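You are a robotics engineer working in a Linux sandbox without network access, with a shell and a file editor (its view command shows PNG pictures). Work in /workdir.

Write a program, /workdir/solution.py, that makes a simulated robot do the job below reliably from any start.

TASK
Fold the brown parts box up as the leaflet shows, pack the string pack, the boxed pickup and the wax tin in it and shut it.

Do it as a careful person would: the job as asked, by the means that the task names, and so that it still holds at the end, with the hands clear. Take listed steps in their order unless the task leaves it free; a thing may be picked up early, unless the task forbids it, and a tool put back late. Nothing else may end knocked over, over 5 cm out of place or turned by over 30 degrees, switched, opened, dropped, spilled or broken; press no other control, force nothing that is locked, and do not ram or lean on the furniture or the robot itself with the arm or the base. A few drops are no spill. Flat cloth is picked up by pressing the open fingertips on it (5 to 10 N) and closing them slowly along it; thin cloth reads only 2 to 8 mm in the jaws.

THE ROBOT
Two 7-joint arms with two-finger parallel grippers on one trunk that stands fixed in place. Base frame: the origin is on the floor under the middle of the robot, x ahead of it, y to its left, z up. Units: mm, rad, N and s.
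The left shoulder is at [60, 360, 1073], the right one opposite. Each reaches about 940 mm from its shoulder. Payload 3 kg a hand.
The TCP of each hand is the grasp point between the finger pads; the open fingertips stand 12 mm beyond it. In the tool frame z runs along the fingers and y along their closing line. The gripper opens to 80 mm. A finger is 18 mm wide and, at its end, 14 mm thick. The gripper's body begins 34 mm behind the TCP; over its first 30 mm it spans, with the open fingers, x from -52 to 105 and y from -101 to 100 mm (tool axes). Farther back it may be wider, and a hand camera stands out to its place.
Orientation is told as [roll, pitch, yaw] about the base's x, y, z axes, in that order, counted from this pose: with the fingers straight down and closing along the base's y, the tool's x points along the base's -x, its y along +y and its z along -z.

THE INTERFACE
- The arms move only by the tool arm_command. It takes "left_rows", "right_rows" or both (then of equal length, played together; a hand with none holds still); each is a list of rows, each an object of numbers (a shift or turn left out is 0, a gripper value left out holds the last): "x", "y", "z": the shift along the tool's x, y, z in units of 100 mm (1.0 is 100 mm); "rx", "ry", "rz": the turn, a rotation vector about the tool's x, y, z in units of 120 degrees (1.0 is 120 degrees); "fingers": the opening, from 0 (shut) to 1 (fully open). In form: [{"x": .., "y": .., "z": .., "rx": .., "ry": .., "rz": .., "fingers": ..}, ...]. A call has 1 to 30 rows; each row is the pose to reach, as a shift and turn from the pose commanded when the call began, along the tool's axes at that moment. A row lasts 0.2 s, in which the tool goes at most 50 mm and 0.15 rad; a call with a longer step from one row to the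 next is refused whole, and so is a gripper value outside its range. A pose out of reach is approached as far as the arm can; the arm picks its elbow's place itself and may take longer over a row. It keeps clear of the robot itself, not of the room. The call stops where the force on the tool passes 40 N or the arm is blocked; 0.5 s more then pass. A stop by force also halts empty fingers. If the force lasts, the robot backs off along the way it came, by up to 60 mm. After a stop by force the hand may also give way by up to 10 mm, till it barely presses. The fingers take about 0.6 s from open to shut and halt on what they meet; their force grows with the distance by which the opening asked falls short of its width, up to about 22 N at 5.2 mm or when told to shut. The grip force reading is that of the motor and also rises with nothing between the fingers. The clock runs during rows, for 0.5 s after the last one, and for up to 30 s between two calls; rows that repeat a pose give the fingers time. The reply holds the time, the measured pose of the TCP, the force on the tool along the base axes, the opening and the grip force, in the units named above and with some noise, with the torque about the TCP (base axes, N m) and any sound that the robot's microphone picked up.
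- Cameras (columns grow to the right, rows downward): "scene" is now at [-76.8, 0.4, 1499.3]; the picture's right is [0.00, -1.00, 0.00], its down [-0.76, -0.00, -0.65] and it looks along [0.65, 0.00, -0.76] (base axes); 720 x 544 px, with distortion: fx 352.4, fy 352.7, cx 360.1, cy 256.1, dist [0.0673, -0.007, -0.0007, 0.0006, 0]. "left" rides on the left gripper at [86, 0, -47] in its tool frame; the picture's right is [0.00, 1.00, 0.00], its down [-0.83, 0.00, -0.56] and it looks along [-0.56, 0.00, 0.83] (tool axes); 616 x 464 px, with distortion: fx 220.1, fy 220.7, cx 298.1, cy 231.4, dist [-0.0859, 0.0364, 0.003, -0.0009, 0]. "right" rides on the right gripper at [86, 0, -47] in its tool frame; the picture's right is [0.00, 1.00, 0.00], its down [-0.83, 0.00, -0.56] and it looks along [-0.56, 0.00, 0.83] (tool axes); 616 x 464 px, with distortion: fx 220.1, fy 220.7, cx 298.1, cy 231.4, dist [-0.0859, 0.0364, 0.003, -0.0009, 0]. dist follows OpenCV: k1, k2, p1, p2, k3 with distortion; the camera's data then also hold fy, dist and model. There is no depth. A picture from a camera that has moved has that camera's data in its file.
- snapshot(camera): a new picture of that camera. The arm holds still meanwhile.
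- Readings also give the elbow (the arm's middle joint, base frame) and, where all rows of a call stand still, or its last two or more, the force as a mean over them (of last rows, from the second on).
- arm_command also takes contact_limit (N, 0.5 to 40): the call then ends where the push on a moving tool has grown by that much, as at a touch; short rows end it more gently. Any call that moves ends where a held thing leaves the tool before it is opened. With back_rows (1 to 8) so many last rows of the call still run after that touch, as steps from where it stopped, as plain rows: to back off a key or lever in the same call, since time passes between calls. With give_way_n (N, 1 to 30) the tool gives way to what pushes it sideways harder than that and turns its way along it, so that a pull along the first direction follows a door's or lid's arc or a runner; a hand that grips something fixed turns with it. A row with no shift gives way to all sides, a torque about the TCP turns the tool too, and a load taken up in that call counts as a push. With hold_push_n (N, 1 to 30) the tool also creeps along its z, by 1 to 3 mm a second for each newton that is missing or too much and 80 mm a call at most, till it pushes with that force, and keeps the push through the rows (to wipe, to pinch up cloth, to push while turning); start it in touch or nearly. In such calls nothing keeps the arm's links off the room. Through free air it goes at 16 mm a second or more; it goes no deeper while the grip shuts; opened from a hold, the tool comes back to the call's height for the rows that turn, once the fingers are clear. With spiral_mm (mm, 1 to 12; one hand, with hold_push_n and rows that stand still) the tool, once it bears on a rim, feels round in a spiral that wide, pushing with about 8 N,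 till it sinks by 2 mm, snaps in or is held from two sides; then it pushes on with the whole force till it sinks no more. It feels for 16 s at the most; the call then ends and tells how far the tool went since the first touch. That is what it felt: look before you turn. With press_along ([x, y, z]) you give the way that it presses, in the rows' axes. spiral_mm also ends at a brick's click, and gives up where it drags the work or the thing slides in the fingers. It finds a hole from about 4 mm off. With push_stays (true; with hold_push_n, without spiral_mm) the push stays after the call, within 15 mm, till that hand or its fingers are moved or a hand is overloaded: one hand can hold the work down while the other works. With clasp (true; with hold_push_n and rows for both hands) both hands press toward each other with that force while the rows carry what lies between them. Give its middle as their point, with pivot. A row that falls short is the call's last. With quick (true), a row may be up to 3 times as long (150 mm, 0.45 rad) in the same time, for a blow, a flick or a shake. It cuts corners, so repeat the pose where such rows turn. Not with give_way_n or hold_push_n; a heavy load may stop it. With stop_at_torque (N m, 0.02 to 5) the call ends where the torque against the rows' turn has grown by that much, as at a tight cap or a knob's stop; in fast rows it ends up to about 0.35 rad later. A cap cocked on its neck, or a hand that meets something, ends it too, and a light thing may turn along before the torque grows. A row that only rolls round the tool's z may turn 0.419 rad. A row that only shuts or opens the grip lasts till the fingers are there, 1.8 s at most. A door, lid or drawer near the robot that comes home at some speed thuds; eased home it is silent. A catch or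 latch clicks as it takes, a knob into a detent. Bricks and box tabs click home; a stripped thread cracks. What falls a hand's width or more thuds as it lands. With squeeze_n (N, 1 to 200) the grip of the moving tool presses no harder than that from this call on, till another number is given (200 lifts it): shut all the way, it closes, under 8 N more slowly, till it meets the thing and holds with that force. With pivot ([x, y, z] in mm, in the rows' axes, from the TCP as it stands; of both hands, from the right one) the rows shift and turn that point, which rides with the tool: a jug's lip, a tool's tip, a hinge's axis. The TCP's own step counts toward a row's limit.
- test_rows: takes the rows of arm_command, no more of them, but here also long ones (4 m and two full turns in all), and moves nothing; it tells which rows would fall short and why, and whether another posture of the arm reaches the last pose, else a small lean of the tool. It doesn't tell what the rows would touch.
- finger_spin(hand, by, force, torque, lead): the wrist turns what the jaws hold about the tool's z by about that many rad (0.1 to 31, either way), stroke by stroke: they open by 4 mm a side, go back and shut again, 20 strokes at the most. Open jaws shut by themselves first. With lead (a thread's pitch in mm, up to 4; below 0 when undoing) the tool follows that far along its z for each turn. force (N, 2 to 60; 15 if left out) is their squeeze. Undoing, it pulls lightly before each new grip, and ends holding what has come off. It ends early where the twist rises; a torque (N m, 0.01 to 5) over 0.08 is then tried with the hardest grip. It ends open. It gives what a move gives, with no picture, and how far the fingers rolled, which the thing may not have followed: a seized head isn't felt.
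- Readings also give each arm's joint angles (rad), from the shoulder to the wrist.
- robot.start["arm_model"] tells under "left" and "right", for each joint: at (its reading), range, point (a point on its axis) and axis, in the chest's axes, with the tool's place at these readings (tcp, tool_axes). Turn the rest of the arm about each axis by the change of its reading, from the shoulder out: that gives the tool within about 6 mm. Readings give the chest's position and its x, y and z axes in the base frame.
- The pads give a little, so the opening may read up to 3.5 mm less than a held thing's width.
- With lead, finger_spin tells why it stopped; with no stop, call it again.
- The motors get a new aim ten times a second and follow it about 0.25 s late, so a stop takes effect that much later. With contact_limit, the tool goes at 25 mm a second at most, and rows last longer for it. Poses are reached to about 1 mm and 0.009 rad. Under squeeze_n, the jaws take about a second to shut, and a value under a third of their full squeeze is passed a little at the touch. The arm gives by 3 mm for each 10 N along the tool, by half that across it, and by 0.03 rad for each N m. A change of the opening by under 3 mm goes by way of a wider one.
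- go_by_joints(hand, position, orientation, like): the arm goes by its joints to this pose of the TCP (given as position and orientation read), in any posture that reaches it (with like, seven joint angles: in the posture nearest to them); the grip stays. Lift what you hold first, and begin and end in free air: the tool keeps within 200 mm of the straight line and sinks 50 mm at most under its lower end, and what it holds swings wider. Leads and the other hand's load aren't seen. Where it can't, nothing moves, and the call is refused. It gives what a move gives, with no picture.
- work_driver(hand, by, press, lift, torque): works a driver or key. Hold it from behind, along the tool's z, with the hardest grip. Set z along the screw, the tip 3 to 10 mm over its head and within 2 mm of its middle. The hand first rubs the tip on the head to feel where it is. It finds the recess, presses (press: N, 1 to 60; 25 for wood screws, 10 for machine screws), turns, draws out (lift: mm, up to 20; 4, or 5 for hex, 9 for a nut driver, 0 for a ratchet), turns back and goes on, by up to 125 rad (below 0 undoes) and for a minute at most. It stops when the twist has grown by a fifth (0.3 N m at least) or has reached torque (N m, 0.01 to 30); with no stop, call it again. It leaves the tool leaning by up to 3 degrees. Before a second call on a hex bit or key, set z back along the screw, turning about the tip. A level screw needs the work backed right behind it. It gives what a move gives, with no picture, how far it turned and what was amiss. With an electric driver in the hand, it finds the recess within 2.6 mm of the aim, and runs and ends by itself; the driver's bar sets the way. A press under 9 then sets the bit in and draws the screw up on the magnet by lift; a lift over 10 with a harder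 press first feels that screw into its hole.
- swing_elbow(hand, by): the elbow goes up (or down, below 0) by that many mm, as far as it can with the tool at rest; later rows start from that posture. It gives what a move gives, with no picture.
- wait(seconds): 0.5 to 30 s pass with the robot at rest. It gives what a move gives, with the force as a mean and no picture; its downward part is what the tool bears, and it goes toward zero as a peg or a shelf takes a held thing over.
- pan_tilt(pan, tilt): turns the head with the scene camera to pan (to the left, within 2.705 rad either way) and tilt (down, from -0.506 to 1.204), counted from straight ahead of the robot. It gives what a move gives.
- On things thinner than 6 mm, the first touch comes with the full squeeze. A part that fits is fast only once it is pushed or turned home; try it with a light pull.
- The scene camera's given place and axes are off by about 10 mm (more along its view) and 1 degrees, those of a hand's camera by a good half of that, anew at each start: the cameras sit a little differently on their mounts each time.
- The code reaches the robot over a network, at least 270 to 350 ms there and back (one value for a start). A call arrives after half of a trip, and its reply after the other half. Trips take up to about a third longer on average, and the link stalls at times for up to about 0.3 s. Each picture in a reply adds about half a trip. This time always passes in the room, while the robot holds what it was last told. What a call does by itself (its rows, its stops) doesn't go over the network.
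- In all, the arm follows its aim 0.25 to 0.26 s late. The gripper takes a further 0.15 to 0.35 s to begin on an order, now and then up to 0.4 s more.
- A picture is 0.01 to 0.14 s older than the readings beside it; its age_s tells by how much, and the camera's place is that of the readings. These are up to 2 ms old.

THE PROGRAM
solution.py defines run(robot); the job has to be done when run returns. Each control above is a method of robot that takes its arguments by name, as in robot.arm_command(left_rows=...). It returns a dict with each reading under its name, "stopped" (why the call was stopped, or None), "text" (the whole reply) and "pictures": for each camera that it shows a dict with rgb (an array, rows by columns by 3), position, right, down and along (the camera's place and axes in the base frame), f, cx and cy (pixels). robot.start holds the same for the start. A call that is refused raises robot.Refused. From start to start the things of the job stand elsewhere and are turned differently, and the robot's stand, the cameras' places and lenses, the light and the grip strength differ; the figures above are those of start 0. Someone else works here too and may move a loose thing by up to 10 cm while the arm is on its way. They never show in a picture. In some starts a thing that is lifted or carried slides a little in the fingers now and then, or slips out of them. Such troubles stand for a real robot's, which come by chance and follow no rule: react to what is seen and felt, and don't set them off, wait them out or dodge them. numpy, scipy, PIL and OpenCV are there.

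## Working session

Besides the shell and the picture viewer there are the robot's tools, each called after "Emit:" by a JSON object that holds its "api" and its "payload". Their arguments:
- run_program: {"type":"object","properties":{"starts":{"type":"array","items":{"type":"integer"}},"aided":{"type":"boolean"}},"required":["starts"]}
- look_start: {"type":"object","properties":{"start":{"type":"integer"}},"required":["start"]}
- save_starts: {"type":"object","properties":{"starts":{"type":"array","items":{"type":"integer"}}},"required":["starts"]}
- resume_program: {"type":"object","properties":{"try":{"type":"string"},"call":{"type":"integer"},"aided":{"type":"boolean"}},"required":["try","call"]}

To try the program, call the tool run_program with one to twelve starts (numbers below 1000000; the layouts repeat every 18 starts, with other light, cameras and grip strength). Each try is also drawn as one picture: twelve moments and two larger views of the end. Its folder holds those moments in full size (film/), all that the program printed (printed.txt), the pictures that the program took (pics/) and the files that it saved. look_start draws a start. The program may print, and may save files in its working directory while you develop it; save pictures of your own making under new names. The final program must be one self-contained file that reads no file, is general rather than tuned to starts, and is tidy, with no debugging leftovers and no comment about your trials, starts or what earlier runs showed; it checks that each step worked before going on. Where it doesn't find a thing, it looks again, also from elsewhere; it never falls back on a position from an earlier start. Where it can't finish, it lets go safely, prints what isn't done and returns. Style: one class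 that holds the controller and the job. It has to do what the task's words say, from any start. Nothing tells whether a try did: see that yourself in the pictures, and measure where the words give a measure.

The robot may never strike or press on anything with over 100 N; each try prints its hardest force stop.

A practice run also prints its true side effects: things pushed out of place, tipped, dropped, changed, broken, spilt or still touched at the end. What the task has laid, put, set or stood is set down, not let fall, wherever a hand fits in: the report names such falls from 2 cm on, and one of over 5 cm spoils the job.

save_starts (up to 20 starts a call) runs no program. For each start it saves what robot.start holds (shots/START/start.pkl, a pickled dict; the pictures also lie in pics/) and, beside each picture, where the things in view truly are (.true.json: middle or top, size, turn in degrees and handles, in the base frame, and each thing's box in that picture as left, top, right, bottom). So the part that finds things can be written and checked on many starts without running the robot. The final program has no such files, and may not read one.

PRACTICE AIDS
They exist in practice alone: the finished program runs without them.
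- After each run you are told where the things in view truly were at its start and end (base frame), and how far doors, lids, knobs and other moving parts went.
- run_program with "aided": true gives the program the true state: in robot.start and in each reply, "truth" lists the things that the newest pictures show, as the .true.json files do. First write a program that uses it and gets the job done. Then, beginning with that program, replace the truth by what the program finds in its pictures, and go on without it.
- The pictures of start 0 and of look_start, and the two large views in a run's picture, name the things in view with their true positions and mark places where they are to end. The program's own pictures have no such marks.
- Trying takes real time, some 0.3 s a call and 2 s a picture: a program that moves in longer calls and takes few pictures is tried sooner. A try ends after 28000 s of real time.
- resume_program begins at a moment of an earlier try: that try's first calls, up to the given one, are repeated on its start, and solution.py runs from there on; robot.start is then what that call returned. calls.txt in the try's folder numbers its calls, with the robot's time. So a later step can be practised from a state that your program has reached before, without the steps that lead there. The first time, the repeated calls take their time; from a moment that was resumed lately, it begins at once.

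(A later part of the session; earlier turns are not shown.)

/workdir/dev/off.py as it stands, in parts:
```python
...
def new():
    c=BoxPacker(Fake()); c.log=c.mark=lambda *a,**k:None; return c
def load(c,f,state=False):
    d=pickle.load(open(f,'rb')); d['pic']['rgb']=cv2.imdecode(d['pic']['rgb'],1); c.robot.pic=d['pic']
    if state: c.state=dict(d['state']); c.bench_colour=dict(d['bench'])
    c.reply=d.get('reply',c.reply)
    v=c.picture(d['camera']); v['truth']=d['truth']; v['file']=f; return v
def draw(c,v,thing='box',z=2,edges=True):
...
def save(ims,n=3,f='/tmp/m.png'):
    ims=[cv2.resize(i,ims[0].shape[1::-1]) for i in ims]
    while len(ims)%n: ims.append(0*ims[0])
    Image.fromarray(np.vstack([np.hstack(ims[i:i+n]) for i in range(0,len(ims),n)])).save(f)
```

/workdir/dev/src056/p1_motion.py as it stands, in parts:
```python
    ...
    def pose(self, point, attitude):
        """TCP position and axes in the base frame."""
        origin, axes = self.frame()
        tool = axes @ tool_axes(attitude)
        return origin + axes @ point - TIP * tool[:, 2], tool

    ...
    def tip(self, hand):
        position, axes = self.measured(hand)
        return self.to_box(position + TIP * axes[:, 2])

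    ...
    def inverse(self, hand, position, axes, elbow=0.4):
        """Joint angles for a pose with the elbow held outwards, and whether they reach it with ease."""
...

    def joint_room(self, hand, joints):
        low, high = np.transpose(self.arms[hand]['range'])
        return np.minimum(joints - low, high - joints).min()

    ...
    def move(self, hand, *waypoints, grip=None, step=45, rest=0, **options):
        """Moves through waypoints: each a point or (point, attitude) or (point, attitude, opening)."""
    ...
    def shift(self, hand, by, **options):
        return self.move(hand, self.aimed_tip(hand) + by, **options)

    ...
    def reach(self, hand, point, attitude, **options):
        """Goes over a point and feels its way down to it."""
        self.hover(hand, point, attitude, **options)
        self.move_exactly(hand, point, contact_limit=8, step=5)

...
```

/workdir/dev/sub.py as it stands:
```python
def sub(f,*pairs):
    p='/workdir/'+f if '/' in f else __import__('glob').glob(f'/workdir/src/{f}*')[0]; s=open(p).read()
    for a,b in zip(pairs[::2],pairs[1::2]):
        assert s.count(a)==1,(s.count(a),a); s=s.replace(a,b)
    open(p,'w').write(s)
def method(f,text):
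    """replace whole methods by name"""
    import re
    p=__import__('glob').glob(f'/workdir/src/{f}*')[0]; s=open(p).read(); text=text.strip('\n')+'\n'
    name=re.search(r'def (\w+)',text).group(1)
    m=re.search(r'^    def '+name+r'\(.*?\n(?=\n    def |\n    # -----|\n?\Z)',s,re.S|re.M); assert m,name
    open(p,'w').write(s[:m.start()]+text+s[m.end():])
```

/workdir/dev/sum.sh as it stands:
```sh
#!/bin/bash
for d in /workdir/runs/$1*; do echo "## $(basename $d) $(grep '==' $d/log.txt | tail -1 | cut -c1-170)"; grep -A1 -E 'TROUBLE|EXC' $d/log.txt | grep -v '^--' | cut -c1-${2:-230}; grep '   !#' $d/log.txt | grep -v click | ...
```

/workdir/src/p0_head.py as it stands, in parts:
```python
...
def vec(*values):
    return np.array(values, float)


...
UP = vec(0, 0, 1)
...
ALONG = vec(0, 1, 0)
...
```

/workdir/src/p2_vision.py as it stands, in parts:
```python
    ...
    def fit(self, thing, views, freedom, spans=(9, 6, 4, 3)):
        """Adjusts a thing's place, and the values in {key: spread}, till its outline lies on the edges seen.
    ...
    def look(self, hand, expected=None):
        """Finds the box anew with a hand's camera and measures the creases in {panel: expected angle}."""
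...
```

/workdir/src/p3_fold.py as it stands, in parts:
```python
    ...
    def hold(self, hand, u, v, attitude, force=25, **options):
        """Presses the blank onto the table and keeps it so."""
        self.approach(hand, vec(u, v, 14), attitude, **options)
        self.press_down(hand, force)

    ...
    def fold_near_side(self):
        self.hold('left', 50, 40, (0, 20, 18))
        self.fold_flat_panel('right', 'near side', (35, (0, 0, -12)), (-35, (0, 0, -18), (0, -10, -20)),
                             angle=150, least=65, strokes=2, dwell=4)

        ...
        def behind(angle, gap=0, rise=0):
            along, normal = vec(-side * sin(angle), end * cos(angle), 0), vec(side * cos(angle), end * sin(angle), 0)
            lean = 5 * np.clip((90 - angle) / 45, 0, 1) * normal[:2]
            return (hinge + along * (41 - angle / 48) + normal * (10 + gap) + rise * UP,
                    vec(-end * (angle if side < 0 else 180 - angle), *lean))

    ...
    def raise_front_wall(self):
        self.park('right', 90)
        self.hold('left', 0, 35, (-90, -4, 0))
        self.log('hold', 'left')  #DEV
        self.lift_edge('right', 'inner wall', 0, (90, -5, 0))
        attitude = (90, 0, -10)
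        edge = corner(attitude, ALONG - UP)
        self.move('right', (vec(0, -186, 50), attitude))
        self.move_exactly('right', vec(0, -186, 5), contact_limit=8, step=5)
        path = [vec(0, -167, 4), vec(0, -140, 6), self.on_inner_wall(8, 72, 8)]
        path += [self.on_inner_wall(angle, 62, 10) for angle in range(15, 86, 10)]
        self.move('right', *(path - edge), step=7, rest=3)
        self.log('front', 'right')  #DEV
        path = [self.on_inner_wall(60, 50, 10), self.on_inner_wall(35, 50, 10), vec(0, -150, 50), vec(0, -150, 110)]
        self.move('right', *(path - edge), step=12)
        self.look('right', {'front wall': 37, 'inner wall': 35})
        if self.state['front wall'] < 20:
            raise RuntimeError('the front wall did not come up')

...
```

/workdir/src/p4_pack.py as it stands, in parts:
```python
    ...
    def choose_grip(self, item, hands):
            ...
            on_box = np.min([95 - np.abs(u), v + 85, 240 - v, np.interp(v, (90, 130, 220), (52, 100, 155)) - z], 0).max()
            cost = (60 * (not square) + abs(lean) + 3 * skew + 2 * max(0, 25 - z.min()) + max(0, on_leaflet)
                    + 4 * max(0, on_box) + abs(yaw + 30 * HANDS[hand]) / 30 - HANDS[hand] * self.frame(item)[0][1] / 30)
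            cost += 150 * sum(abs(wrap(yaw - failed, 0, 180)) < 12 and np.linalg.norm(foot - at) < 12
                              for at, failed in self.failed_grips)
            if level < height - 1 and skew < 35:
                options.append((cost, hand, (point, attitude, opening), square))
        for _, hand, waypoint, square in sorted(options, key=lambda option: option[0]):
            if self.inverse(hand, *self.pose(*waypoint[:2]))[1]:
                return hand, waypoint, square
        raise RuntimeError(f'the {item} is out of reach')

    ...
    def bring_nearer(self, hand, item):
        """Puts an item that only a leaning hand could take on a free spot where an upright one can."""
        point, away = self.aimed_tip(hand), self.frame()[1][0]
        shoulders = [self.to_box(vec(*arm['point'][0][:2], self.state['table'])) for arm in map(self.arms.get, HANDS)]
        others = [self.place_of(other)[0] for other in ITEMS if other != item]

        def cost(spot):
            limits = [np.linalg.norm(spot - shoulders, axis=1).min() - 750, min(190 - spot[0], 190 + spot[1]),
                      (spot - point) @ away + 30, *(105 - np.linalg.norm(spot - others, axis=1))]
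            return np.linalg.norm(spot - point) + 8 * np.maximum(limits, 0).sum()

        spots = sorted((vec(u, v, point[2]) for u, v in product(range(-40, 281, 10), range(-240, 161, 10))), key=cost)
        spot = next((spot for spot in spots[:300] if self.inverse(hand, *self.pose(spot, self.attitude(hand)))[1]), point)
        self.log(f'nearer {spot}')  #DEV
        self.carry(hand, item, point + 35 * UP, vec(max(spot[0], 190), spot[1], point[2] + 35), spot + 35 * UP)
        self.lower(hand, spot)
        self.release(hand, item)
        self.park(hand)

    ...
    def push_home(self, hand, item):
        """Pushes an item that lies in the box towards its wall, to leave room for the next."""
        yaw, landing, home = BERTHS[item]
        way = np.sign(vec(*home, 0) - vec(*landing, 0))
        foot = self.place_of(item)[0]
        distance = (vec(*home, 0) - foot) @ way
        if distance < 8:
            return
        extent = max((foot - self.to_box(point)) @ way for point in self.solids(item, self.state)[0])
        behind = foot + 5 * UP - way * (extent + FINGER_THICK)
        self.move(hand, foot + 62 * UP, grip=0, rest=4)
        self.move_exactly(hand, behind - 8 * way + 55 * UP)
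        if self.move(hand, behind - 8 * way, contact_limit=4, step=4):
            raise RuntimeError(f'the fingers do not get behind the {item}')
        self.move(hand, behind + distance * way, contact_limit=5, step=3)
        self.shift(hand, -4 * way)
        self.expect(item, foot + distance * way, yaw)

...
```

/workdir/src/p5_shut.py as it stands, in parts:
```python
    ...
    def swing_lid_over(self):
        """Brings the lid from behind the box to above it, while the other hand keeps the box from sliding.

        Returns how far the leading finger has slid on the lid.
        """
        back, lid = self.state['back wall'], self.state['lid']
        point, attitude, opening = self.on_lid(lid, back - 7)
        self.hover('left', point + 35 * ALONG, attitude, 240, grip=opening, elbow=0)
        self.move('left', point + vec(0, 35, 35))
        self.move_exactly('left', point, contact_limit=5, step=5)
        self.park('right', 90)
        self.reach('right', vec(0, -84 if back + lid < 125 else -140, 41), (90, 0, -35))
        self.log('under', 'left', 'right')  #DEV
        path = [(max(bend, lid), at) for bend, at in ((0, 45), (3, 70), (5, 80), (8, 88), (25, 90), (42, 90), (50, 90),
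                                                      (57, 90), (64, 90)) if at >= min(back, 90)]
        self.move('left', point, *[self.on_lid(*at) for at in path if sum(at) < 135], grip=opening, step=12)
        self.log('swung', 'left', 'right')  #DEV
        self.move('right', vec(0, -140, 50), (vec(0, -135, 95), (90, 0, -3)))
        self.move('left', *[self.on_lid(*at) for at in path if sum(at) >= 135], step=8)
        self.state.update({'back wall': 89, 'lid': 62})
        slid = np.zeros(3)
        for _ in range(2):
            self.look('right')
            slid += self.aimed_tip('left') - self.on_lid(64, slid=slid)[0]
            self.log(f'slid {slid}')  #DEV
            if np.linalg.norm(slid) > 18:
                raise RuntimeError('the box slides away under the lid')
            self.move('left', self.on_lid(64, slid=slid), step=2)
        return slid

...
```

```bash
cd /workdir; cp -r src dev/src061; dev/sum.sh 061_start4[367] 250 4; dev/sum.sh 061_start51; dev/sum.sh 061_start53; echo; sed -n 1,40p runs/061_start46/log.txt | grep -v ' at L' | cut -c1-250
```

```text
## 061_start43 #666 == shut t=1327 real=967 J=0.32l4 box[-0.9 -0.2]y0.1 Ns=89 Fs=90 NBe=90 FBe=90 F=89 T=90 I=89 B=88 Lid=94 Fw=90 Fl=85 
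TROUBLE RuntimeError('stopped in row 4 (right hand): the force on the tool passed its limit at 40 N (the readings are from after ['raise_front_wall:882', 'move:270', 'play:238']
#256 at L[-6 31 3] F[-1 -2 3] g0 R[-0 -176 1] F[-1 0 0] g0 box[0.1 -1.6]y-0.5 Ns=72 Fs=78 NFe=76 FFe=77 NBe=92 FBe=92 F=1 T=3 I=33 B=0 Lid=-0 
   !#256 stopped in row 4 (right hand): the force on the tool passed its limit at 40 N (the readings are from after the stop); the
## 061_start46 #693 == shut t=1440 real=981 J=0.31r4 box[-1.1 0.8]y0.1 Ns=90 NBe=90 F=89 T=89 I=90 B=88 Lid=95 Nw=90 
TROUBLE RuntimeError('a pose is out of reach') ['fold_near_side:758', 'hold:684', 'press_down:688', 'stay:282', 'shift:279', 'move:270', 'play:238']
#49 at L[51 39 8] F[-3 1 10] g0 R[-95 -331 200] F[-1 0 -0] g0 box[-1.1 -0.8]y-0.0 Ns=0 Fs=0 FFe=-0 NBe=0 FBe=0 F=0 T=-0 I=-0 B=0 Lid=-0 Fw=0 
TROUBLE RuntimeError('a pose is out of reach') ['fold_near_side:758', 'hold:684', 'press_down:688', 'stay:282', 'shift:279', 'move:270', 'play:238']
#66 at L[51 39 7] F[-3 0 9] g0 R[-93 -332 200] F[-0 -0 0] g0 box[-2.0 -1.8]y0.2 Ns=0 Fs=0 FFe=-0 NBe=0 FBe=0 F=0 T=-0 I=-0 B=0 Lid=-0 Fw=0 
TROUBLE RuntimeError('a pose is out of reach') ['fold_near_side:758', 'hold:684', 'press_down:688', 'stay:282', 'shift:279', 'move:270', 'play:238']
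#83 at L[51 39 7] F[-11 1 24] g0 R[-95 -331 200] F[-0 1 0] g0 box[-1.8 -1.0]y0.1 Ns=0 Fs=0 FFe=-0 NBe=0 FBe=0 F=-0 T=-0 I=-0 B=0 Lid=-0 Fw=0 
   !#49 left hand out of reach, approached as far as the arm can: row 2 (row 2: the arm is stretched; short by 0.0 mm and 0.0 rad)
   !#66 left hand out of reach, approached as far as the arm can: row 2 (row 2: the arm is stretched; short by 0.0 mm and 0.0 rad)
   !#83 left hand out of reach, approached as far as the arm can: row 4 (row 4: the arm is stretched; short by 0.0 mm and 0.0 rad)
## 061_start47 #708 == shut t=1434 real=1031 J=0.23l4 box[-0.4 2.0]y0.3 Ns=89 Fs=90 NBe=90 FBe=90 F=89 T=89 I=90 B=88 Lid=95 Fw=90 Fl=85 
TROUBLE RuntimeError('the fingers do not get behind the boxed pickup') ['pack_boxed_pickup:1275', 'pack:1264', 'push_home:1214']
#555 at L[61 368 201] F[-1 -1 1] g0 R[31 -32 6] F[-0 -0 1] g0 box[0.1 -1.4]y0.2 Ns=89 Fs=89 NFe=90 FFe=90 NBe=92 FBe=91 F=89 T=90 I=89 B=34 Fl=51 
TROUBLE RuntimeError('something is in the way') ['shut:1378', 'swing_lid_over:1324', 'reach:304', 'move_exactly:288']
#648 at L[0 253 73] F[0 -0 -1] g0 R[1 -80 46] F[-1 0 1] g0 box[-0.4 0.1]y0.5 Ns=89 Fs=89 NFe=90 FBe=91 F=89 T=90 I=89 Lid=-1 Nw=91 Fw=91 Fl=51 
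   !#291 stopped in row 5 (right hand): the held thing left the tool; the commanded pose is now the measured one
   !#292 stopped in row 3 (right hand): the held thing left the tool; the commanded pose is now the measured one
   !#293 stopped in row 3 (right hand): the held thing left the tool; the commanded pose is now the measured one
## 061_start51 #676 == shut t=1398 real=973 J=0.31r4 box[-0.9 0.6]y0.3 Ns=90 NBe=90 F=89 T=90 I=89 B=88 Lid=94 Nw=92 Fl=86 
TROUBLE RuntimeError('the fingers do not get down beside the string pack') ['pack_string_pack:1272', 'pack:1263', 'fetch:1242', 'take:1129']
#487 at L[275 161 13] F[-0 0 0] g72 R[-167 -414 200] F[-0 -0 -0] g0 box[0.2 -1.5]y0.3 Ns=89 Fs=89 NBe=90 FBe=90 I=89 B=34 Lid=-1 Nw=92 Fw=92 Fl=50 
## 061_start53 #668 == shut t=1436 real=1052 J=0.32l4 box[0.0 1.4]y-0.1 Ns=89 Fs=90 NBe=90 FBe=90 F=89 T=90 I=89 B=88 Lid=95 Fw=92 Fl=85 

#40 survey [0.99, 0.97, 0.97, 0.96, 0.98, 0.95, 0.97, 0.97] 740.08 box[-0.3 -0.3]y0.0 
#42 == survey t=80 real=52 J=0.31r4 box[-0.3 -0.3]y0.0 Ns=0 Fs=0 NFe=-0 FFe=-0 F=-0 T=-0 I=-0 Lid=-0 Nw=0 Fl=-0 
#44 look l q=0.96  box[-1.1 -0.8]y-0.0 
   !#49 left hand out of reach, approached as far as the arm can: row 2 (row 2: the arm is stretched; short by 0.0 mm and 0.0 rad)
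TROUBLE RuntimeError('a pose is out of reach') ['fold_near_side:758', 'hold:684', 'press_down:688', 'stay:282', 'shift:279', 'move:270', 'play:238']
#56 look l q=0.98 rocked:-0/0 F:-0/0 T:1/0 I:1/0 B:0/0 Lid:-1/0 Fl:1/0 Ns:1/0 NFe:1/0 NBe:1/0 Nw:-1/0 Fs:-1/0 FFe:2/0 FBe:-0/0 Fw:-1/0 box[-1.1 0.3]y0.1 
#61 look l q=0.89  box[-2.0 -1.8]y0.2 
   !#66 left hand out of reach, approached as far as the arm can: row 2 (row 2: the arm is stretched; short by 0.0 mm and 0.0 rad)
TROUBLE RuntimeError('a pose is out of reach') ['fold_near_side:758', 'hold:684', 'press_down:688', 'stay:282', 'shift:279', 'move:270', 'play:238']
#73 look l q=0.98 rocked:-0/0 F:-1/0 T:1/0 I:1/0 B:0/0 Lid:-1/0 Fl:1/0 Ns:2/0 NFe:-0/0 NBe:1/0 Nw:-1/0 Fs:-1/0 FFe:1/0 FBe:0/0 Fw:-1/0 box[-1.0 -0.2]y0.1 
#78 look l q=0.91  box[-1.8 -1.0]y0.1 
   !#83 left hand out of reach, approached as far as the arm can: row 4 (row 4: the arm is stretched; short by 0.0 mm and 0.0 rad)
TROUBLE RuntimeError('a pose is out of reach') ['fold_near_side:758', 'hold:684', 'press_down:688', 'stay:282', 'shift:279', 'move:270', 'play:238']
#90 look l q=0.99 rocked:-0/0 F:-2/0 T:2/0 I:2/0 B:1/0 Lid:-1/0 Fl:1/0 Ns:1/0 NFe:-0/0 NBe:2/0 Nw:-1/0 Fs:-1/0 FFe:0/0 FBe:0/0 Fw:-1/0 box[-1.2 -0.1]y-0.0 
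#95 look l q=0.95  box[-2.1 -1.2]y-0.0 
#102 look r q=0.99 Ns:-0/0 box[-0.7 0.7]y-0.1 
#107 push R[-138 49 3] F[-11 -1 3] g0 box[0.5 -0.1]y-0.1 
#108 arc R[-99 48 50] F[-4 -2 3] g0 box[1.5 0.1]y0.4 Ns=79 
#112 look r q=0.92 Ns:36/38 box[-1.7 0.2]y-0.0 Ns=38 
#117 fold R[-62 -23 24] F[-9 -4 4] g0 box[1.9 -2.1]y2.3 Ns=141 NFe=-12 NBe=-12 
#119 fold R[-61 -23 25] F[-8 -3 3] g0 box[3.3 -3.8]y3.5 Ns=139 NFe=-9 NBe=-9 
#123 look r q=0.99 Ns:83/78 box[-0.7 -0.2]y-0.3 Ns=78 NFe=-1 NBe=-1 
#131 == fold_near_side t=258 real=171 J=0.21l2 box[-3.9 1.3]y-0.3 Ns=78 Fs=1 NFe=-1 FFe=-0 F=0 T=-0 I=-0 Lid=-0 Nw=-0 Fl=0 
#137 look r q=0.98 Ns:78/78 box[-0.2 0.7]y-0.2 
#139 look r q=0.98  box[-1.2 0.7]y-0.2 
#142 workplace [590.   40.  740.1] 4 box[-1.2 0.7]y-0.2 
#148 look r q=0.98 Ns:78/78 box[-1.1 0.8]y0.3 
#152 == square_up t=295 real=197 J=0.33l4 box[-1.1 0.8]y0.3 Ns=78 Fs=1 NFe=-1 NBe=-1 FBe=0 T=-0 I=-0 B=0 Lid=-0 Nw=0 Fw=0 Fl=0 
#158 look r q=0.99  box[-1.1 0.5]y0.1 
#165 look l q=0.99 Fs:0/1 box[-0.6 -0.4]y0.0 
#170 push L[138 -27 5] F[12 -2 1] g0 box[-0.6 0.6]y0.0 
#171 arc L[99 -26 51] F[3 1 4] g0 box[-0.6 0.6]y0.6 Fs=78 
#175 look l q=0.34 Fs:36/37 box[-0.3 -0.1]y0.2 Fs=37 
#180 fold L[64 24 26] F[11 1 1] g0 box[-1.3 -0.0]y0.7 Fs=138 FFe=-7 FBe=-7 
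#182 fold L[64 23 26] F[9 0 2] g0 box[-1.2 1.0]y1.3 
#186 look l q=0.98 Fs:80/78 box[-1.3 -0.8]y-0.1 Fs=78 FFe=-1 FBe=-1 
#194 == fold_far_side t=382 real=256 J=0.19l7 box[-2.4 -1.7]y-0.1 Ns=78 Fs=78 NFe=-1 NBe=-1 FBe=-1 T=-0 I=-0 B=-0 Lid=0 Nw=0 Fw=0 Fl=0 
```

```bash
cd /workdir && cat dev/off.py; grep -E 'look . q=0\.[0-6]' runs/061*/log.txt runs/056*/log.txt | cut -c6-110; grep -B9 -m1 TROUBLE runs/061_start43/log.txt | cut -c1-150;  grep -B6 -A12 -m1 TROUBLE runs/061_start51/log.txt | cut -c1-150
```

```text
import glob,pickle,sys,os
from PIL import Image
W='/workdir/'
exec(''.join(open(f).read() for f in sorted(glob.glob(W+'src/p*.py'))))
np.set_printoptions(precision=1,suppress=True,linewidth=200)
class Fake:
    start=pickle.load(open(W+'shots/0/start.pkl','rb'))
    def snapshot(s,camera): return {'pictures':{camera:s.pic}}
def new():
    c=BoxPacker(Fake()); c.log=c.mark=lambda *a,**k:None; return c
def load(c,f,state=False):
    d=pickle.load(open(f,'rb')); d['pic']['rgb']=cv2.imdecode(d['pic']['rgb'],1); c.robot.pic=d['pic']
    if state: c.state=dict(d['state']); c.bench_colour=dict(d['bench'])
    c.reply=d.get('reply',c.reply)
    v=c.picture(d['camera']); v['truth']=d['truth']; v['file']=f; return v
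def draw(c,v,thing='box',z=2,edges=True):
    im=cv2.resize(v['rgb'],None,fx=z,fy=z,interpolation=cv2.INTER_CUBIC)
    P=lambda p:((c.pixels(v,p)+.5)*z-.5)
    for s in c.solids(thing,c.state):
        r=s[1::2]; pts=np.concatenate([np.linspace(a,b,6) for a,b in zip(r,np.roll(r,-1,0))])
        cv2.polylines(im,[(P(pts)*16).astype(np.int32)],True,(0,255,255),1,cv2.LINE_AA,4)
    if edges:
        m=c.edges(thing,v,4); eye,ax=c.camera(v,c.state)
        for p in P(eye+m['rays']@ax.T): cv2.circle(im,tuple((p*16).astype(int)),16,(255,0,0),-1,cv2.LINE_AA,4)
    return im
def save(ims,n=3,f='/tmp/m.png'):
    ims=[cv2.resize(i,ims[0].shape[1::-1]) for i in ims]
    while len(ims)%n: ims.append(0*ims[0])
    Image.fromarray(np.vstack([np.hstack(ims[i:i+n]) for i in range(0,len(ims),n)])).save(f)
061_start44/log.txt:#126 look l q=0.67 Fs:36/38 box[0.5 -1.9]y0.5 Fs=38 
061_start44/log.txt:#254 look r q=0.16 F:44/43 I:35/32 box[-0.5 -3.3]y0.4 NFe=78 FFe=77 F=43 T=4 I=32 
061_start46/log.txt:#175 look l q=0.34 Fs:36/37 box[-0.3 -0.1]y0.2 Fs=37 
061_start46/log.txt:#296 look r q=0.66 I:24/32 box[-0.5 0.5]y0.0 T=4 I=32 
061_start46/log.txt:#596 look r q=0.69  box[-1.6 -1.6]y0.0 
061_start47/log.txt:#612 look r q=0.68  box[-0.7 -1.6]y-0.2 
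061_start48/log.txt:#126 look l q=0.69 Fs:36/38 box[0.2 0.5]y-0.4 Fs=38 
061_start50/log.txt:#573 look l q=0.69  box[-0.5 -0.8]y0.2 
061_start51/log.txt:#124 look l q=0.67 Fs:36/38 box[0.0 -0.9]y0.1 Fs=38 
061_start53/log.txt:#257 look r q=0.19 F:40/42 I:39/35 box[0.6 -2.8]y-0.0 NFe=76 FFe=76 F=42 T=2 I=35 
056_start19/log.txt:#124 look l q=0.64 Fs:36/38 box[1.1 -0.9]y0.2 Fs=38 
056_start19/log.txt:#570 look r q=0.69  box[0.6 -2.1]y0.2 
056_start20/log.txt:#128 look l q=0.67 Fs:38/39 box[1.9 1.5]y-0.4 Fs=39 
056_start27/log.txt:#123 look l q=0.68 Fs:35/38 box[1.6 -0.3]y0.2 Fs=38 
056_start27/log.txt:#606 look r q=0.00  box[0.1 -2.1]y0.1 
056_start27/log.txt:#643 look r q=0.45  box[0.4 0.0]y0.0 Lid=62 
056_start28/log.txt:#124 look l q=0.38 Fs:37/38 box[1.7 0.4]y-0.4 Fs=38 
056_start29/log.txt:#129 look l q=0.64 Fs:37/38 box[0.6 0.3]y0.2 Fs=38 
#221 look l q=0.88 NBe:92/92 FBe:92/92 Ns:79/78 Fs:78/78 box[-0.1 0.7]y-0.2 Fs=78 FBe=92 
#229 == fold_back_ears t=470 real=372 J=0.11l4 box[-0.1 -0.3]y-0.2 Ns=78 Fs=78 FFe=77 NBe=92 FBe=92 F=0 T=-0 I=0 B=-0 Lid=0 Nw=0 Fw=0 Fl=0 
#234 look l q=0.86  box[-0.2 -0.3]y-0.1 
#239 hold L[-4 34 4] F[-6 3 22] g0 box[-0.2 -0.3]y-0.1 Ns=76 
#242 look r q=0.97 I:-1/0 box[-0.1 -0.3]y-0.1 
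#247 push R[16 -183 1] F[5 -11 1] g0 box[1.0 0.7]y-0.1 Ns=74 
#248 arc R[15 -145 48] F[4 -5 10] g0 box[1.0 0.7]y0.5 T=9 I=70 
#252 look r q=0.99 I:37/33 box[0.1 -0.6]y-0.5 T=3 I=33 
   !#256 stopped in row 4 (right hand): the force on the tool passed its limit at 40 N (the readings are from after the stop); the commanded pose is n
TROUBLE RuntimeError('stopped in row 4 (right hand): the force on the tool passed its limit at 40 N (the readings are from after ['raise_front_wall:88
#474 spot boxed pickup 0.72 0.78 true[253 -5 -0] err[0.4 1.9 -0.4] y2 box[0.2 -1.5]y0.3 
#475 spot wax tin 0.81 0.93 true[205 -99 -0] err[-0.8 0.2 -0.4] box[0.2 -1.5]y0.3 
#476 spot string pack 0.86 0.94 true[275 161 -0] err[0.3 1.0 -0.4] y1 box[0.2 -1.5]y0.3 
#476 grip string pack left [274.5 159.9   7.5] [-105.2   -6.8    1.8] True box[0.2 -1.5]y0.3 
#482 spot string pack 0.90 1.00 true[275 161 -0] err[0.1 -0.1 -0.4] y1 box[0.2 -1.5]y0.3 
#484 spot string pack 0.90 0.99 true[275 161 -0] err[0.4 -0.0 -0.4] y1 box[0.2 -1.5]y0.3 
TROUBLE RuntimeError('the fingers do not get down beside the string pack') ['pack_string_pack:1272', 'pack:1263', 'fetch:1242', 'take:1129']
#487 at L[275 161 13] F[-0 0 0] g72 R[-167 -414 200] F[-0 -0 -0] g0 box[0.2 -1.5]y0.3 Ns=89 Fs=89 NBe=90 FBe=90 I=89 B=34 Lid=-1 Nw=92 Fw=92 Fl=50 
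#494 look l q=0.99 rocked:0/0 F:89/0 T:88/90 I:92/89 B:32/34 Lid:1/-1 Fl:48/50 Ns:90/89 NFe:90/90 NBe:93/90 Nw:92/92 Fs:91/89 FFe:90/0 FBe:90/90 Fw:92
#498 spot string pack 0.86 0.95 true[308 115 -0] err[-0.8 0.4 -0.4] y-1 box[-0.3 0.1]y0.4 
#499 spot boxed pickup 0.72 0.77 true[252 -3 -0] err[0.5 1.8 -0.4] y1 box[-0.3 0.1]y0.4 
#500 spot wax tin 0.81 0.91 true[205 -97 -0] err[-1.0 0.2 -0.4] box[-0.3 0.1]y0.4 
#501 spot string pack 0.86 0.95 true[308 115 -0] err[-0.8 0.3 -0.4] y-1 box[-0.3 0.1]y0.4 
#501 grip string pack left [308.7 114.4   9.2] [-88.6  -7.2   7.8] False box[-0.3 0.1]y0.4 
#506 spot string pack 0.89 0.99 true[308 115 -0] err[0.0 -1.2 -0.4] y0 box[-0.3 0.1]y0.4 
#512 spot string pack 0.90 1.00 true[308 115 -0] err[0.6 -2.0 -0.4] y0 box[-0.3 0.1]y0.4 
#516 gripped 52.5 [ 54.4 -10.4  -2.4] L[307 116 10] F[-0 -0 0] g52 box[-0.3 0.1]y0.4 
#516 nearer [240.  140.    9.2] box[-0.3 0.1]y0.4 
#519 down L[240 139 10] F[0 -1 0] g52 box[-0.3 0.1]y0.4 
```

```bash
cd /workdir && cat > /tmp/t.py <<'E'
from off import *
ims=[]
for f,h,e in (('061_start44/v254','right',{'front wall':37,'inner wall':35}),('061_start53/v257','right',{'front wall':37,'inner wall':35}),('061_start46/v175','left',{'far side':35}),('056_start28/v124','left',{'far side':35}),('056_start27/v606','right',None),('056_start27/v643','right',None)):
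    c=new(); v=load(c,W+'runs/'+f+'.pkl',True); c.state.setdefault('rocked',0.)
    sh=[]; fit=c.fit
    c.fit=lambda *a,**k:(sh.append(fit(*a,**k)),sh[-1])[1]
    v=c.look(h,e); print(f,np.round(sh,2).tolist()); ims.append(draw(c,v,z=1))
save([cv2.resize(i,None,fx=.8,fy=.8) for i in ims])
c=new()
print(np.array(c.arms['left']['range']).round(2).tolist())
for x,y,yaw in ((611,-101,-13),(648,-4,-6),(476,-234,1),(594,-37,31),(650,-200,-20)):
    c.state.update({('box','x'):x,('box','y'):y,('box','yaw'):yaw})
    for p,a in (((50,40,3),(0,20,18)),((50,52,3),(0,12,22)),((40,52,3),(-30,5,25)),((30,55,3),(-60,0,25)),((20,55,3),(-90,0,25))):
        j,ok=c.inverse('left',*c.pose(vec(*p),a)); print(x,y,p,a,np.round(j,2).tolist(),ok)
E
dev/py /tmp/t.py
```

```text
061_start44/v254 [0.57, 0.16]
061_start53/v257 [0.58, 0.19]
061_start46/v175 [0.58, 0.34]
056_start28/v124 [0.59, 0.38]
056_start27/v606 [0.64, 0.0]
056_start27/v643 [0.64, 0.45]
[[-2.86, 2.86], [-1.73, 1.73], [-2.86, 2.86], [0.1, 3.04], [-2.86, 2.86], [-0.58, 3.12], [-3.65, 2.08]]
611 -101 (50, 40, 3) (0, 20, 18) [0.38, 1.45, 0.4, 0.55, -0.01, 1.42, 0.26] False
611 -101 (50, 52, 3) (0, 12, 22) [0.26, 1.18, 0.4, 1.11, 0.06, 1.01, 0.18] True
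611 -101 (40, 52, 3) (-30, 5, 25) [0.23, 1.07, 0.4, 1.37, 0.14, 0.74, -0.43] True
611 -101 (30, 55, 3) (-60, 0, 25) [0.22, 1.0, 0.4, 1.52, 0.17, 0.57, -0.99] True
611 -101 (20, 55, 3) (-90, 0, 25) [0.21, 0.97, 0.4, 1.57, 0.19, 0.55, -1.53] True
648 -4 (50, 40, 3) (0, 20, 18) [0.15, 1.23, 0.4, 0.99, 0.01, 1.23, 0.24] True
648 -4 (50, 52, 3) (0, 12, 22) [0.08, 1.09, 0.4, 1.29, 0.08, 0.94, 0.14] True
648 -4 (40, 52, 3) (-30, 5, 25) [0.06, 1.0, 0.4, 1.51, 0.18, 0.69, -0.48] True
648 -4 (30, 55, 3) (-60, 0, 25) [0.05, 0.94, 0.4, 1.64, 0.22, 0.53, -1.05] True
648 -4 (20, 55, 3) (-90, 0, 25) [0.05, 0.91, 0.4, 1.69, 0.24, 0.51, -1.59] True
476 -234 (50, 40, 3) (0, 20, 18) [0.48, 1.07, 0.4, 1.36, 0.16, 0.82, 0.6] True
476 -234 (50, 52, 3) (0, 12, 22) [0.46, 0.98, 0.4, 1.57, 0.19, 0.55, 0.53] True
476 -234 (40, 52, 3) (-30, 5, 25) [0.47, 0.93, 0.4, 1.71, 0.22, 0.33, -0.02] True
476 -234 (30, 55, 3) (-60, 0, 25) [0.48, 0.9, 0.4, 1.8, 0.09, 0.19, -0.43] True
476 -234 (20, 55, 3) (-90, 0, 25) [0.49, 0.89, 0.4, 1.83, 0.1, 0.17, -0.95] True
594 -37 (50, 40, 3) (0, 20, 18) [0.1, 0.85, 0.4, 1.81, 0.35, 0.52, 0.6] True
594 -37 (50, 52, 3) (0, 12, 22) [0.11, 0.79, 0.4, 1.95, 0.43, 0.28, 0.51] True
594 -37 (40, 52, 3) (-30, 5, 25) [0.17, 0.77, 0.4, 2.03, 0.55, 0.08, -0.11] True
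594 -37 (30, 55, 3) (-60, 0, 25) [0.02, 0.83, 0.4, 2.05, -0.75, -0.02, 0.5] True
594 -37 (20, 55, 3) (-90, 0, 25) [0.02, 0.83, 0.4, 2.05, -0.88, -0.02, 0.1] True
650 -200 (50, 40, 3) (0, 20, 18) [3.73, 4.92, 0.4, -0.45, -0.26, -1.52, 3.27] False
650 -200 (50, 52, 3) (0, 12, 22) [0.53, 1.66, 0.4, 0.15, -0.03, 1.47, 0.2] False
650 -200 (40, 52, 3) (-30, 5, 25) [0.5, 1.57, 0.4, 0.34, 0.03, 1.25, -0.38] False
650 -200 (30, 55, 3) (-60, 0, 25) [0.49, 1.53, 0.4, 0.47, 0.04, 1.08, -0.92] False
650 -200 (20, 55, 3) (-90, 0, 25) [0.43, 1.38, 0.4, 0.76, 0.05, 0.95, -1.45] True
```

View /tmp/m.png

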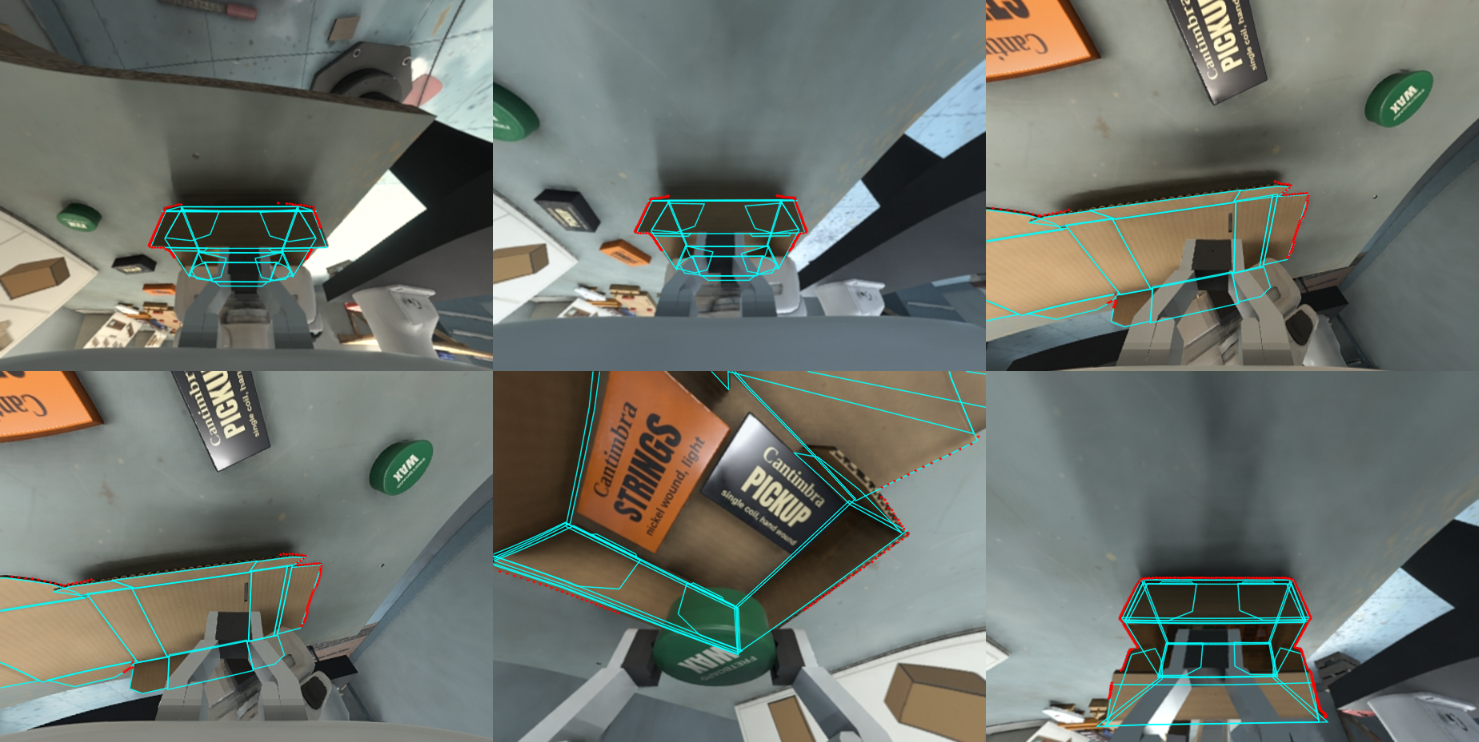

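```bash
cd /workdir && cat > /tmp/e.py <<'E'
from sub import *
sub('p1',"    def joint_room(self",'''    def can_reach(self, hand, point, attitude):
        return self.inverse(hand, *self.pose(point, attitude))[1]

    def joint_room(self''')
sub('p3',"""        self.hold('left', 50, 40, (0, 20, 18))
""","""        for lean in (20, 16, 12, 8, 4):
            u, v, attitude = 74 - 1.2 * lean, 60 - lean, (0, lean, 18)
            if self.can_reach('left', vec(u, v, -5), attitude):
                break
        self.hold('left', u, v, attitude)
""",
"""vec(0, -186, 5), contact_limit=8, step=5)
        path = [vec(0, -167, 4), vec(0, -140, 6),""","""vec(0, -186, 8), contact_limit=8, step=5)
        path = [vec(0, -167, 9), vec(0, -141, 7),""")
sub('p4',"if self.inverse(hand, *self.pose(*waypoint[:2]))[1]:","if self.can_reach(hand, *waypoint[:2]):",
"if self.inverse(hand, *self.pose(spot, self.attitude(hand)))[1])","if self.can_reach(hand, spot, self.attitude(hand)))",
"behind = foot + 5 * UP -","behind = foot + 7 * UP -",
"if self.move(hand, behind - 8 * way, contact_limit=4, step=4):","if self.move(hand, behind - 8 * way, contact_limit=4, step=4) and self.tip(hand)[2] > behind[2] + 3:")
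sub('p5',"""        self.reach('right', vec(0, -84 if back + lid < 125 else -140, 41), (90, 0, -35))
""","""        self.reach('right', vec(0, -94 if back + lid < 125 else -150, 41), (90, 0, -35))
        self.shift('right', 10 * ALONG, step=5)
""")
sub('p9',"tries=4","tries=5")
E
dev/py /tmp/e.py && grep -h ' front R' runs/061*/log.txt | cut -c1-120 | head -4; grep -c 'pinch \[' runs/061*/log.txt runs/056*/log.txt | cut -c6- | tr '\n' ' '; echo; grep -c ' push [LR]' runs/061*/log.txt runs/056*/log.txt | cut -c6- | tr '\n' ' '; echo; grep -ho '== [a-z_]* .*J=-\?0.0[0-9]*[lr][0-9]' runs/061*/log.txt | sed 's/t=.*J/J/' | sort | uniq -c
```

```text
#251 front R[0 -78 64] F[-1 -1 3] g0 box[1.4 0.7]y0.2 Ns=71 Fs=75 NFe=87 FFe=87 F=83 T=10 I=45 
#285 front R[-0 -78 64] F[-3 -2 4] g0 box[0.5 0.3]y-0.5 Fs=74 NFe=86 FFe=86 F=78 T=11 I=57 
#252 front R[1 -78 62] F[-1 -2 2] g0 box[1.5 -0.7]y1.0 Ns=73 Fs=75 NFe=89 FFe=89 F=88 T=7 I=38 
#248 front R[0 -77 63] F[-1 -0 3] g0 box[2.8 0.3]y0.7 Ns=69 Fs=74 NFe=89 FFe=88 F=85 T=10 I=40 
061_start42/log.txt:3 061_start43/log.txt:2 061_start44/log.txt:2 061_start45/log.txt:2 061_start46/log.txt:2 061_start47/log.txt:2 061_start48/log.txt:2 061_start49/log.txt:1 061_start50/log.txt:3 061_start51/log.txt:2 061_start52/log.txt:2 061_start53/log.txt:5 056_start19/log.txt:2 056_start20/log.txt:2 056_start25/log.txt:2 056_start27/log.txt:3 056_start28/log.txt:4 056_start29/log.txt:2 056_start31/log.txt:2 056_start34/log.txt:2 
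061_start42/log.txt:6 061_start43/log.txt:6 061_start44/log.txt:6 061_start45/log.txt:6 061_start46/log.txt:6 061_start47/log.txt:6 061_start48/log.txt:6 061_start49/log.txt:6 061_start50/log.txt:6 061_start51/log.txt:6 061_start52/log.txt:8 061_start53/log.txt:6 056_start19/log.txt:6 056_start20/log.txt:6 056_start25/log.txt:6 056_start27/log.txt:6 056_start28/log.txt:6 056_start29/log.txt:6 056_start31/log.txt:6 056_start34/log.txt:7 
      1 == fold_far_side J=0.09l7
      1 == fold_near_side J=0.03r6
      1 == fold_near_side J=0.06r4
      1 == pack_boxed_pickup J=0.0r7
      1 == pack_string_pack J=0.02l7
      9 == raise_back_wall J=0.01l2
      2 == raise_back_wall J=0.02l2
      1 == raise_back_wall J=0.0l2
```

```bash
cd /workdir && for s in 061_start53 056_start28 061_start44; do echo "# $s"; grep -E 'pinch \[|squeeze|open \[' runs/$s/log.txt | awk '/squeeze 29/{l=$0;next} /squeeze/{if($0~/k2/)print;next} {if(l)print l; l=""; print}' | cut -c1-100; done; grep -h -B1 -m1 ' k2 ' runs/061*/log.txt runs/056*/log.txt | grep k2 | cut -c1-90; grep -E ' (push|arc) [LR]' runs/061_start52/log.txt | cut -c1-100 | tail -10
```

```text
# 061_start53
#296 pinch [0.9 -71.5 14.6] F[1 -2 6] g15.8/4 F90.5 T46.2 I122.1 tab -56.6 6.4 k0 att[-0.2 -0.2 0.0]
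#301 squeeze 29 [2.7 -70.6 7.7] F[-7 -5 29] g17.1/7 F89.2 T68.7 I102.3 tab -57.5 4.0 k0 att[-0.3 -0.
#304 open [5.2 -69.9 7.3] F[-8 -1 27] g14.8/4 F89.3 T71.4 I101.9 tab -59.4 3.4 k0 att[0.1 -0.8 -0.1]
#307 pinch [3.8 -71.1 8.2] F[0 -0 -1] g9.0/22 F90.2 T66.2 I113.7 tab -65.3 3.5 k0 att[0.1 0.8 0.0] b
#312 squeeze 29 [5.5 -70.4 7.4] F[-6 -4 29] g9.1/22 F90.0 T71.2 I108.9 tab -65.3 2.9 k0 att[0.1 0.0 
#315 open [7.4 -69.4 7.3] F[-6 -3 27] g15.1/4 F89.4 T71.4 I101.8 tab -59.3 3.4 k0 att[0.1 -0.4 -0.0]
#318 pinch [6.2 -71.1 8.4] F[0 -0 0] g9.0/22 F90.2 T66.7 I113.2 tab -65.3 3.4 k0 att[0.1 1.0 0.3] bo
#323 squeeze 29 [7.9 -70.5 7.7] F[-6 -4 29] g9.1/23 F90.2 T70.6 I109.5 tab -65.3 3.0 k0 att[0.1 0.7 
#326 open [10.1 -69.7 7.5] F[-7 -4 30] g15.1/4 F89.3 T71.6 I101.7 tab -59.4 3.4 k0 att[0.1 -0.4 -0.1
#329 pinch [8.8 -70.9 8.2] F[-0 0 -0] g9.1/24 F90.1 T67.9 I112.1 tab -65.3 3.3 k0 att[-0.2 1.5 -0.0]
#334 squeeze 29 [10.2 -70.2 7.5] F[-6 -3 28] g9.2/24 F90.1 T71.5 I108.6 tab -65.2 2.9 k0 att[-0.2 0.
#337 open [11.8 -69.4 7.4] F[-9 -2 27] g14.7/3 F89.4 T71.3 I102.1 tab -59.5 3.4 k0 att[-0.2 0.1 0.1]
#340 pinch [9.8 -70.3 8.1] F[0 -1 3] g9.1/4 F90.1 T68.4 I111.6 tab -65.3 3.2 k0 att[-0.2 1.5 -0.0] b
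#342 squeeze 23 [11.4 -70.0 6.7] F[-5 -6 26] g9.7/6 F89.9 T80.2 I100.0 tab -65.1 1.9 k2 att[-0.0 0.4
#345 open [13.2 -68.0 5.6] F[-9 -2 27] g14.3/0 F90.5 T87.3 I93.2 tab -65.2 1.0 k2 att[0.2 0.1 -0.4] 
# 056_start28
#290 pinch [1.2 -70.8 14.3] F[1 -1 5] g15.8/3 F90.5 T46.4 I122.1 tab -56.8 6.3 k0 att[-0.1 -0.2 0.2]
#295 squeeze 29 [2.9 -70.8 7.6] F[-5 -4 29] g16.6/7 F89.3 T67.4 I104.0 tab -57.9 4.1 k0 att[-0.2 -0.
#298 open [4.5 -70.1 7.2] F[-7 -3 28] g15.6/6 F89.2 T72.1 I100.6 tab -58.9 3.4 k0 att[-0.2 -0.7 0.1]
#302 pinch [6.1 -69.6 12.5] F[-0 -0 -0] g8.8/24 F90.3 T64.7 I115.1 tab -65.3 3.6 k0 att[0.0 -0.1 0.1
#307 squeeze 29 [8.4 -68.4 7.4] F[-9 -5 29] g8.8/24 F90.3 T67.7 I112.2 tab -65.2 3.3 k0 att[0.0 -0.7
#310 open [10.1 -67.7 7.0] F[-10 -3 27] g14.5/2 F89.4 T71.3 I102.4 tab -59.7 3.3 k0 att[-0.0 -0.6 0.
#313 pinch [9.0 -69.0 7.5] F[-0 -1 2] g14.9/2 F89.4 T69.4 I103.8 tab -59.4 3.6 k0 att[-0.1 0.3 -0.0]
#318 squeeze 29 [11.4 -68.0 6.8] F[-9 -5 31] g15.4/3 F89.3 T72.0 I100.8 tab -58.9 3.4 k0 att[-0.1 -0
#321 open [14.5 -67.2 7.0] F[-4 -1 25] g15.0/3 F89.3 T71.7 I101.4 tab -59.2 3.4 k0 att[-0.1 -0.5 -0.
#324 pinch [13.0 -67.9 7.6] F[1 0 4] g9.2/9 F90.0 T69.5 I110.5 tab -65.2 3.1 k0 att[0.4 0.8 0.0] box
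#327 squeeze 29 [15.0 -67.4 6.1] F[-8 -6 28] g9.9/9 F90.0 T80.4 I100.1 tab -65.3 1.9 k2 att[0.4 -0.3
#330 open [17.8 -65.5 5.0] F[-9 -2 29] g14.0/0 F90.5 T88.2 I92.3 tab -65.2 0.9 k2 att[0.5 -0.3 -0.1]
# 061_start44
#292 pinch [2.0 -71.7 15.5] F[0 -2 5] g16.2/3 F90.4 T45.7 I122.0 tab -56.2 6.5 k0 att[-0.0 -0.2 -0.1
#297 squeeze 29 [3.5 -71.3 8.1] F[-6 -5 28] g17.1/7 F89.7 T64.2 I106.1 tab -57.1 4.5 k0 att[-0.1 -0.
#300 open [5.0 -70.5 7.0] F[-8 -4 29] g15.1/5 F89.3 T71.8 I101.1 tab -59.0 3.4 k0 att[-0.0 -0.7 0.0]
#303 pinch [2.9 -70.7 7.8] F[1 0 -0] g8.9/22 F89.9 T71.1 I109.1 tab -65.3 2.9 k0 att[-0.1 0.5 -0.1] 
#308 squeeze 29 [5.1 -69.8 6.9] F[-8 -4 29] g8.9/22 F90.1 T73.7 I106.5 tab -65.2 2.6 k0 att[-0.1 -0.
#311 open [6.8 -67.5 5.3] F[-8 -1 27] g14.0/0 F90.5 T87.7 I92.8 tab -65.2 0.9 k2 att[0.1 -0.3 -0.4] 
#325 open [9.3 -62.8 5.2] F[-8 -1 28] g14.1/0 F90.5 T88.1 I92.4 tab -65.2 0.9 k2 att[0.1 -
#339 squeeze 29 [2.7 -69.9 6.0] F[-5 -8 28] g9.6/8 F89.6 T80.9 I99.5 tab -65.2 1.8 k2 att[
#311 open [6.8 -67.5 5.3] F[-8 -1 27] g14.0/0 F90.5 T87.7 I92.8 tab -65.2 0.9 k2 att[0.1 -
#302 squeeze 23 [10.0 -68.3 6.1] F[-5 -4 21] g9.6/6 F89.6 T80.4 I100.0 tab -65.2 1.9 k2 at
#357 squeeze 29 [5.4 -69.2 5.7] F[-7 -4 29] g9.8/8 F89.9 T85.4 I95.1 tab -65.3 1.3 k2 att[
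#320 open [6.1 -68.1 5.2] F[-7 -0 30] g14.2/0 F90.5 T88.4 I92.2 tab -65.3 0.8 k2 att[0.1 -
#308 squeeze 29 [5.2 -70.2 5.6] F[-5 -3 28] g9.4/6 F90.0 T85.9 I94.6 tab -65.3 1.2 k2 att[
#301 open [7.1 -68.5 6.0] F[-6 -3 28] g14.5/2 F90.5 T85.7 I94.8 tab -65.3 1.2 k2 att[-0.2 
#318 squeeze 23 [7.6 -67.1 6.2] F[-5 -2 22] g9.7/4 F89.6 T81.1 I99.2 tab -65.1 1.8 k2 att[
#304 squeeze 29 [5.7 -69.3 6.3] F[-10 -4 30] g9.8/5 F90.0 T82.6 I97.9 tab -65.3 1.6 k2 att
#332 squeeze 23 [5.2 -69.4 5.7] F[-8 -4 27] g9.4/6 F89.6 T81.8 I98.6 tab -65.2 1.7 k2 att[
#342 squeeze 23 [11.4 -70.0 6.7] F[-5 -6 26] g9.7/6 F89.9 T80.2 I100.0 tab -65.1 1.9 k2 at
#309 open [7.6 -67.7 5.3] F[-11 -2 28] g14.2/0 F90.6 T87.9 I92.1 tab -64.8 0.9 k2 att[-0.0
#309 squeeze 29 [6.3 -71.0 5.9] F[-6 -4 29] g9.5/8 F89.6 T80.3 I100.1 tab -65.2 1.9 k2 att
#311 squeeze 29 [4.0 -67.8 5.5] F[-5 -7 32] g9.4/9 F90.0 T83.5 I97.0 tab -65.3 1.5 k2 att[
#323 open [14.6 -66.0 5.4] F[-8 -2 28] g14.2/0 F90.5 T88.4 I92.1 tab -65.2 0.8 k2 att[0.1 
#327 squeeze 29 [15.0 -67.4 6.1] F[-8 -6 28] g9.9/9 F90.0 T80.4 I100.1 tab -65.3 1.9 k2 at
#318 open [4.7 -67.7 5.1] F[-8 -1 31] g14.0/0 F90.5 T88.3 I91.9 tab -65.0 0.8 k2 att[0.3 -
#308 squeeze 29 [6.0 -70.1 5.6] F[-6 -5 28] g9.6/7 F90.0 T85.1 I95.4 tab -65.3 1.3 k2 att[
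#320 squeeze 29 [5.3 -68.9 5.9] F[-7 -5 30] g9.2/9 F89.6 T82.5 I98.0 tab -65.3 1.6 k2 att[
#147 push L[139 -28 5] F[13 -1 0] g0 box[-0.2 0.9]y0.2 
#148 arc L[100 -27 51] F[4 1 5] g0 box[-0.2 0.9]y0.2 Fs=78 
#267 push R[15 -183 1] F[4 -12 1] g0 box[1.3 0.2]y0.3 
#268 arc R[15 -144 48] F[2 -4 8] g0 box[1.5 1.1]y0.8 Ns=78 T=11 I=68 
#378 push R[-127 228 2] F[-11 -3 6] g0 box[0.1 13.1]y0.1t34 
#379 arc R[-93 228 41] F[-4 -3 5] g0 box[3.1 12.6]y0.3t34 Nw=78 
#416 push L[126 209 5] F[11 -1 0] g0 box[-0.8 11.0]y-0.4t33 
#417 arc L[94 209 42] F[3 2 3] g0 box[-0.8 11.0]y-0.4t33 Fw=79 
#453 push L[13 303 1] F[-2 10 4] g0 box[-1.6 11.6]y-0.1t33 
#454 arc L[13 270 41] F[-1 5 8] g0 box[-1.6 11.6]y-0.1t33 Fl=79 
```

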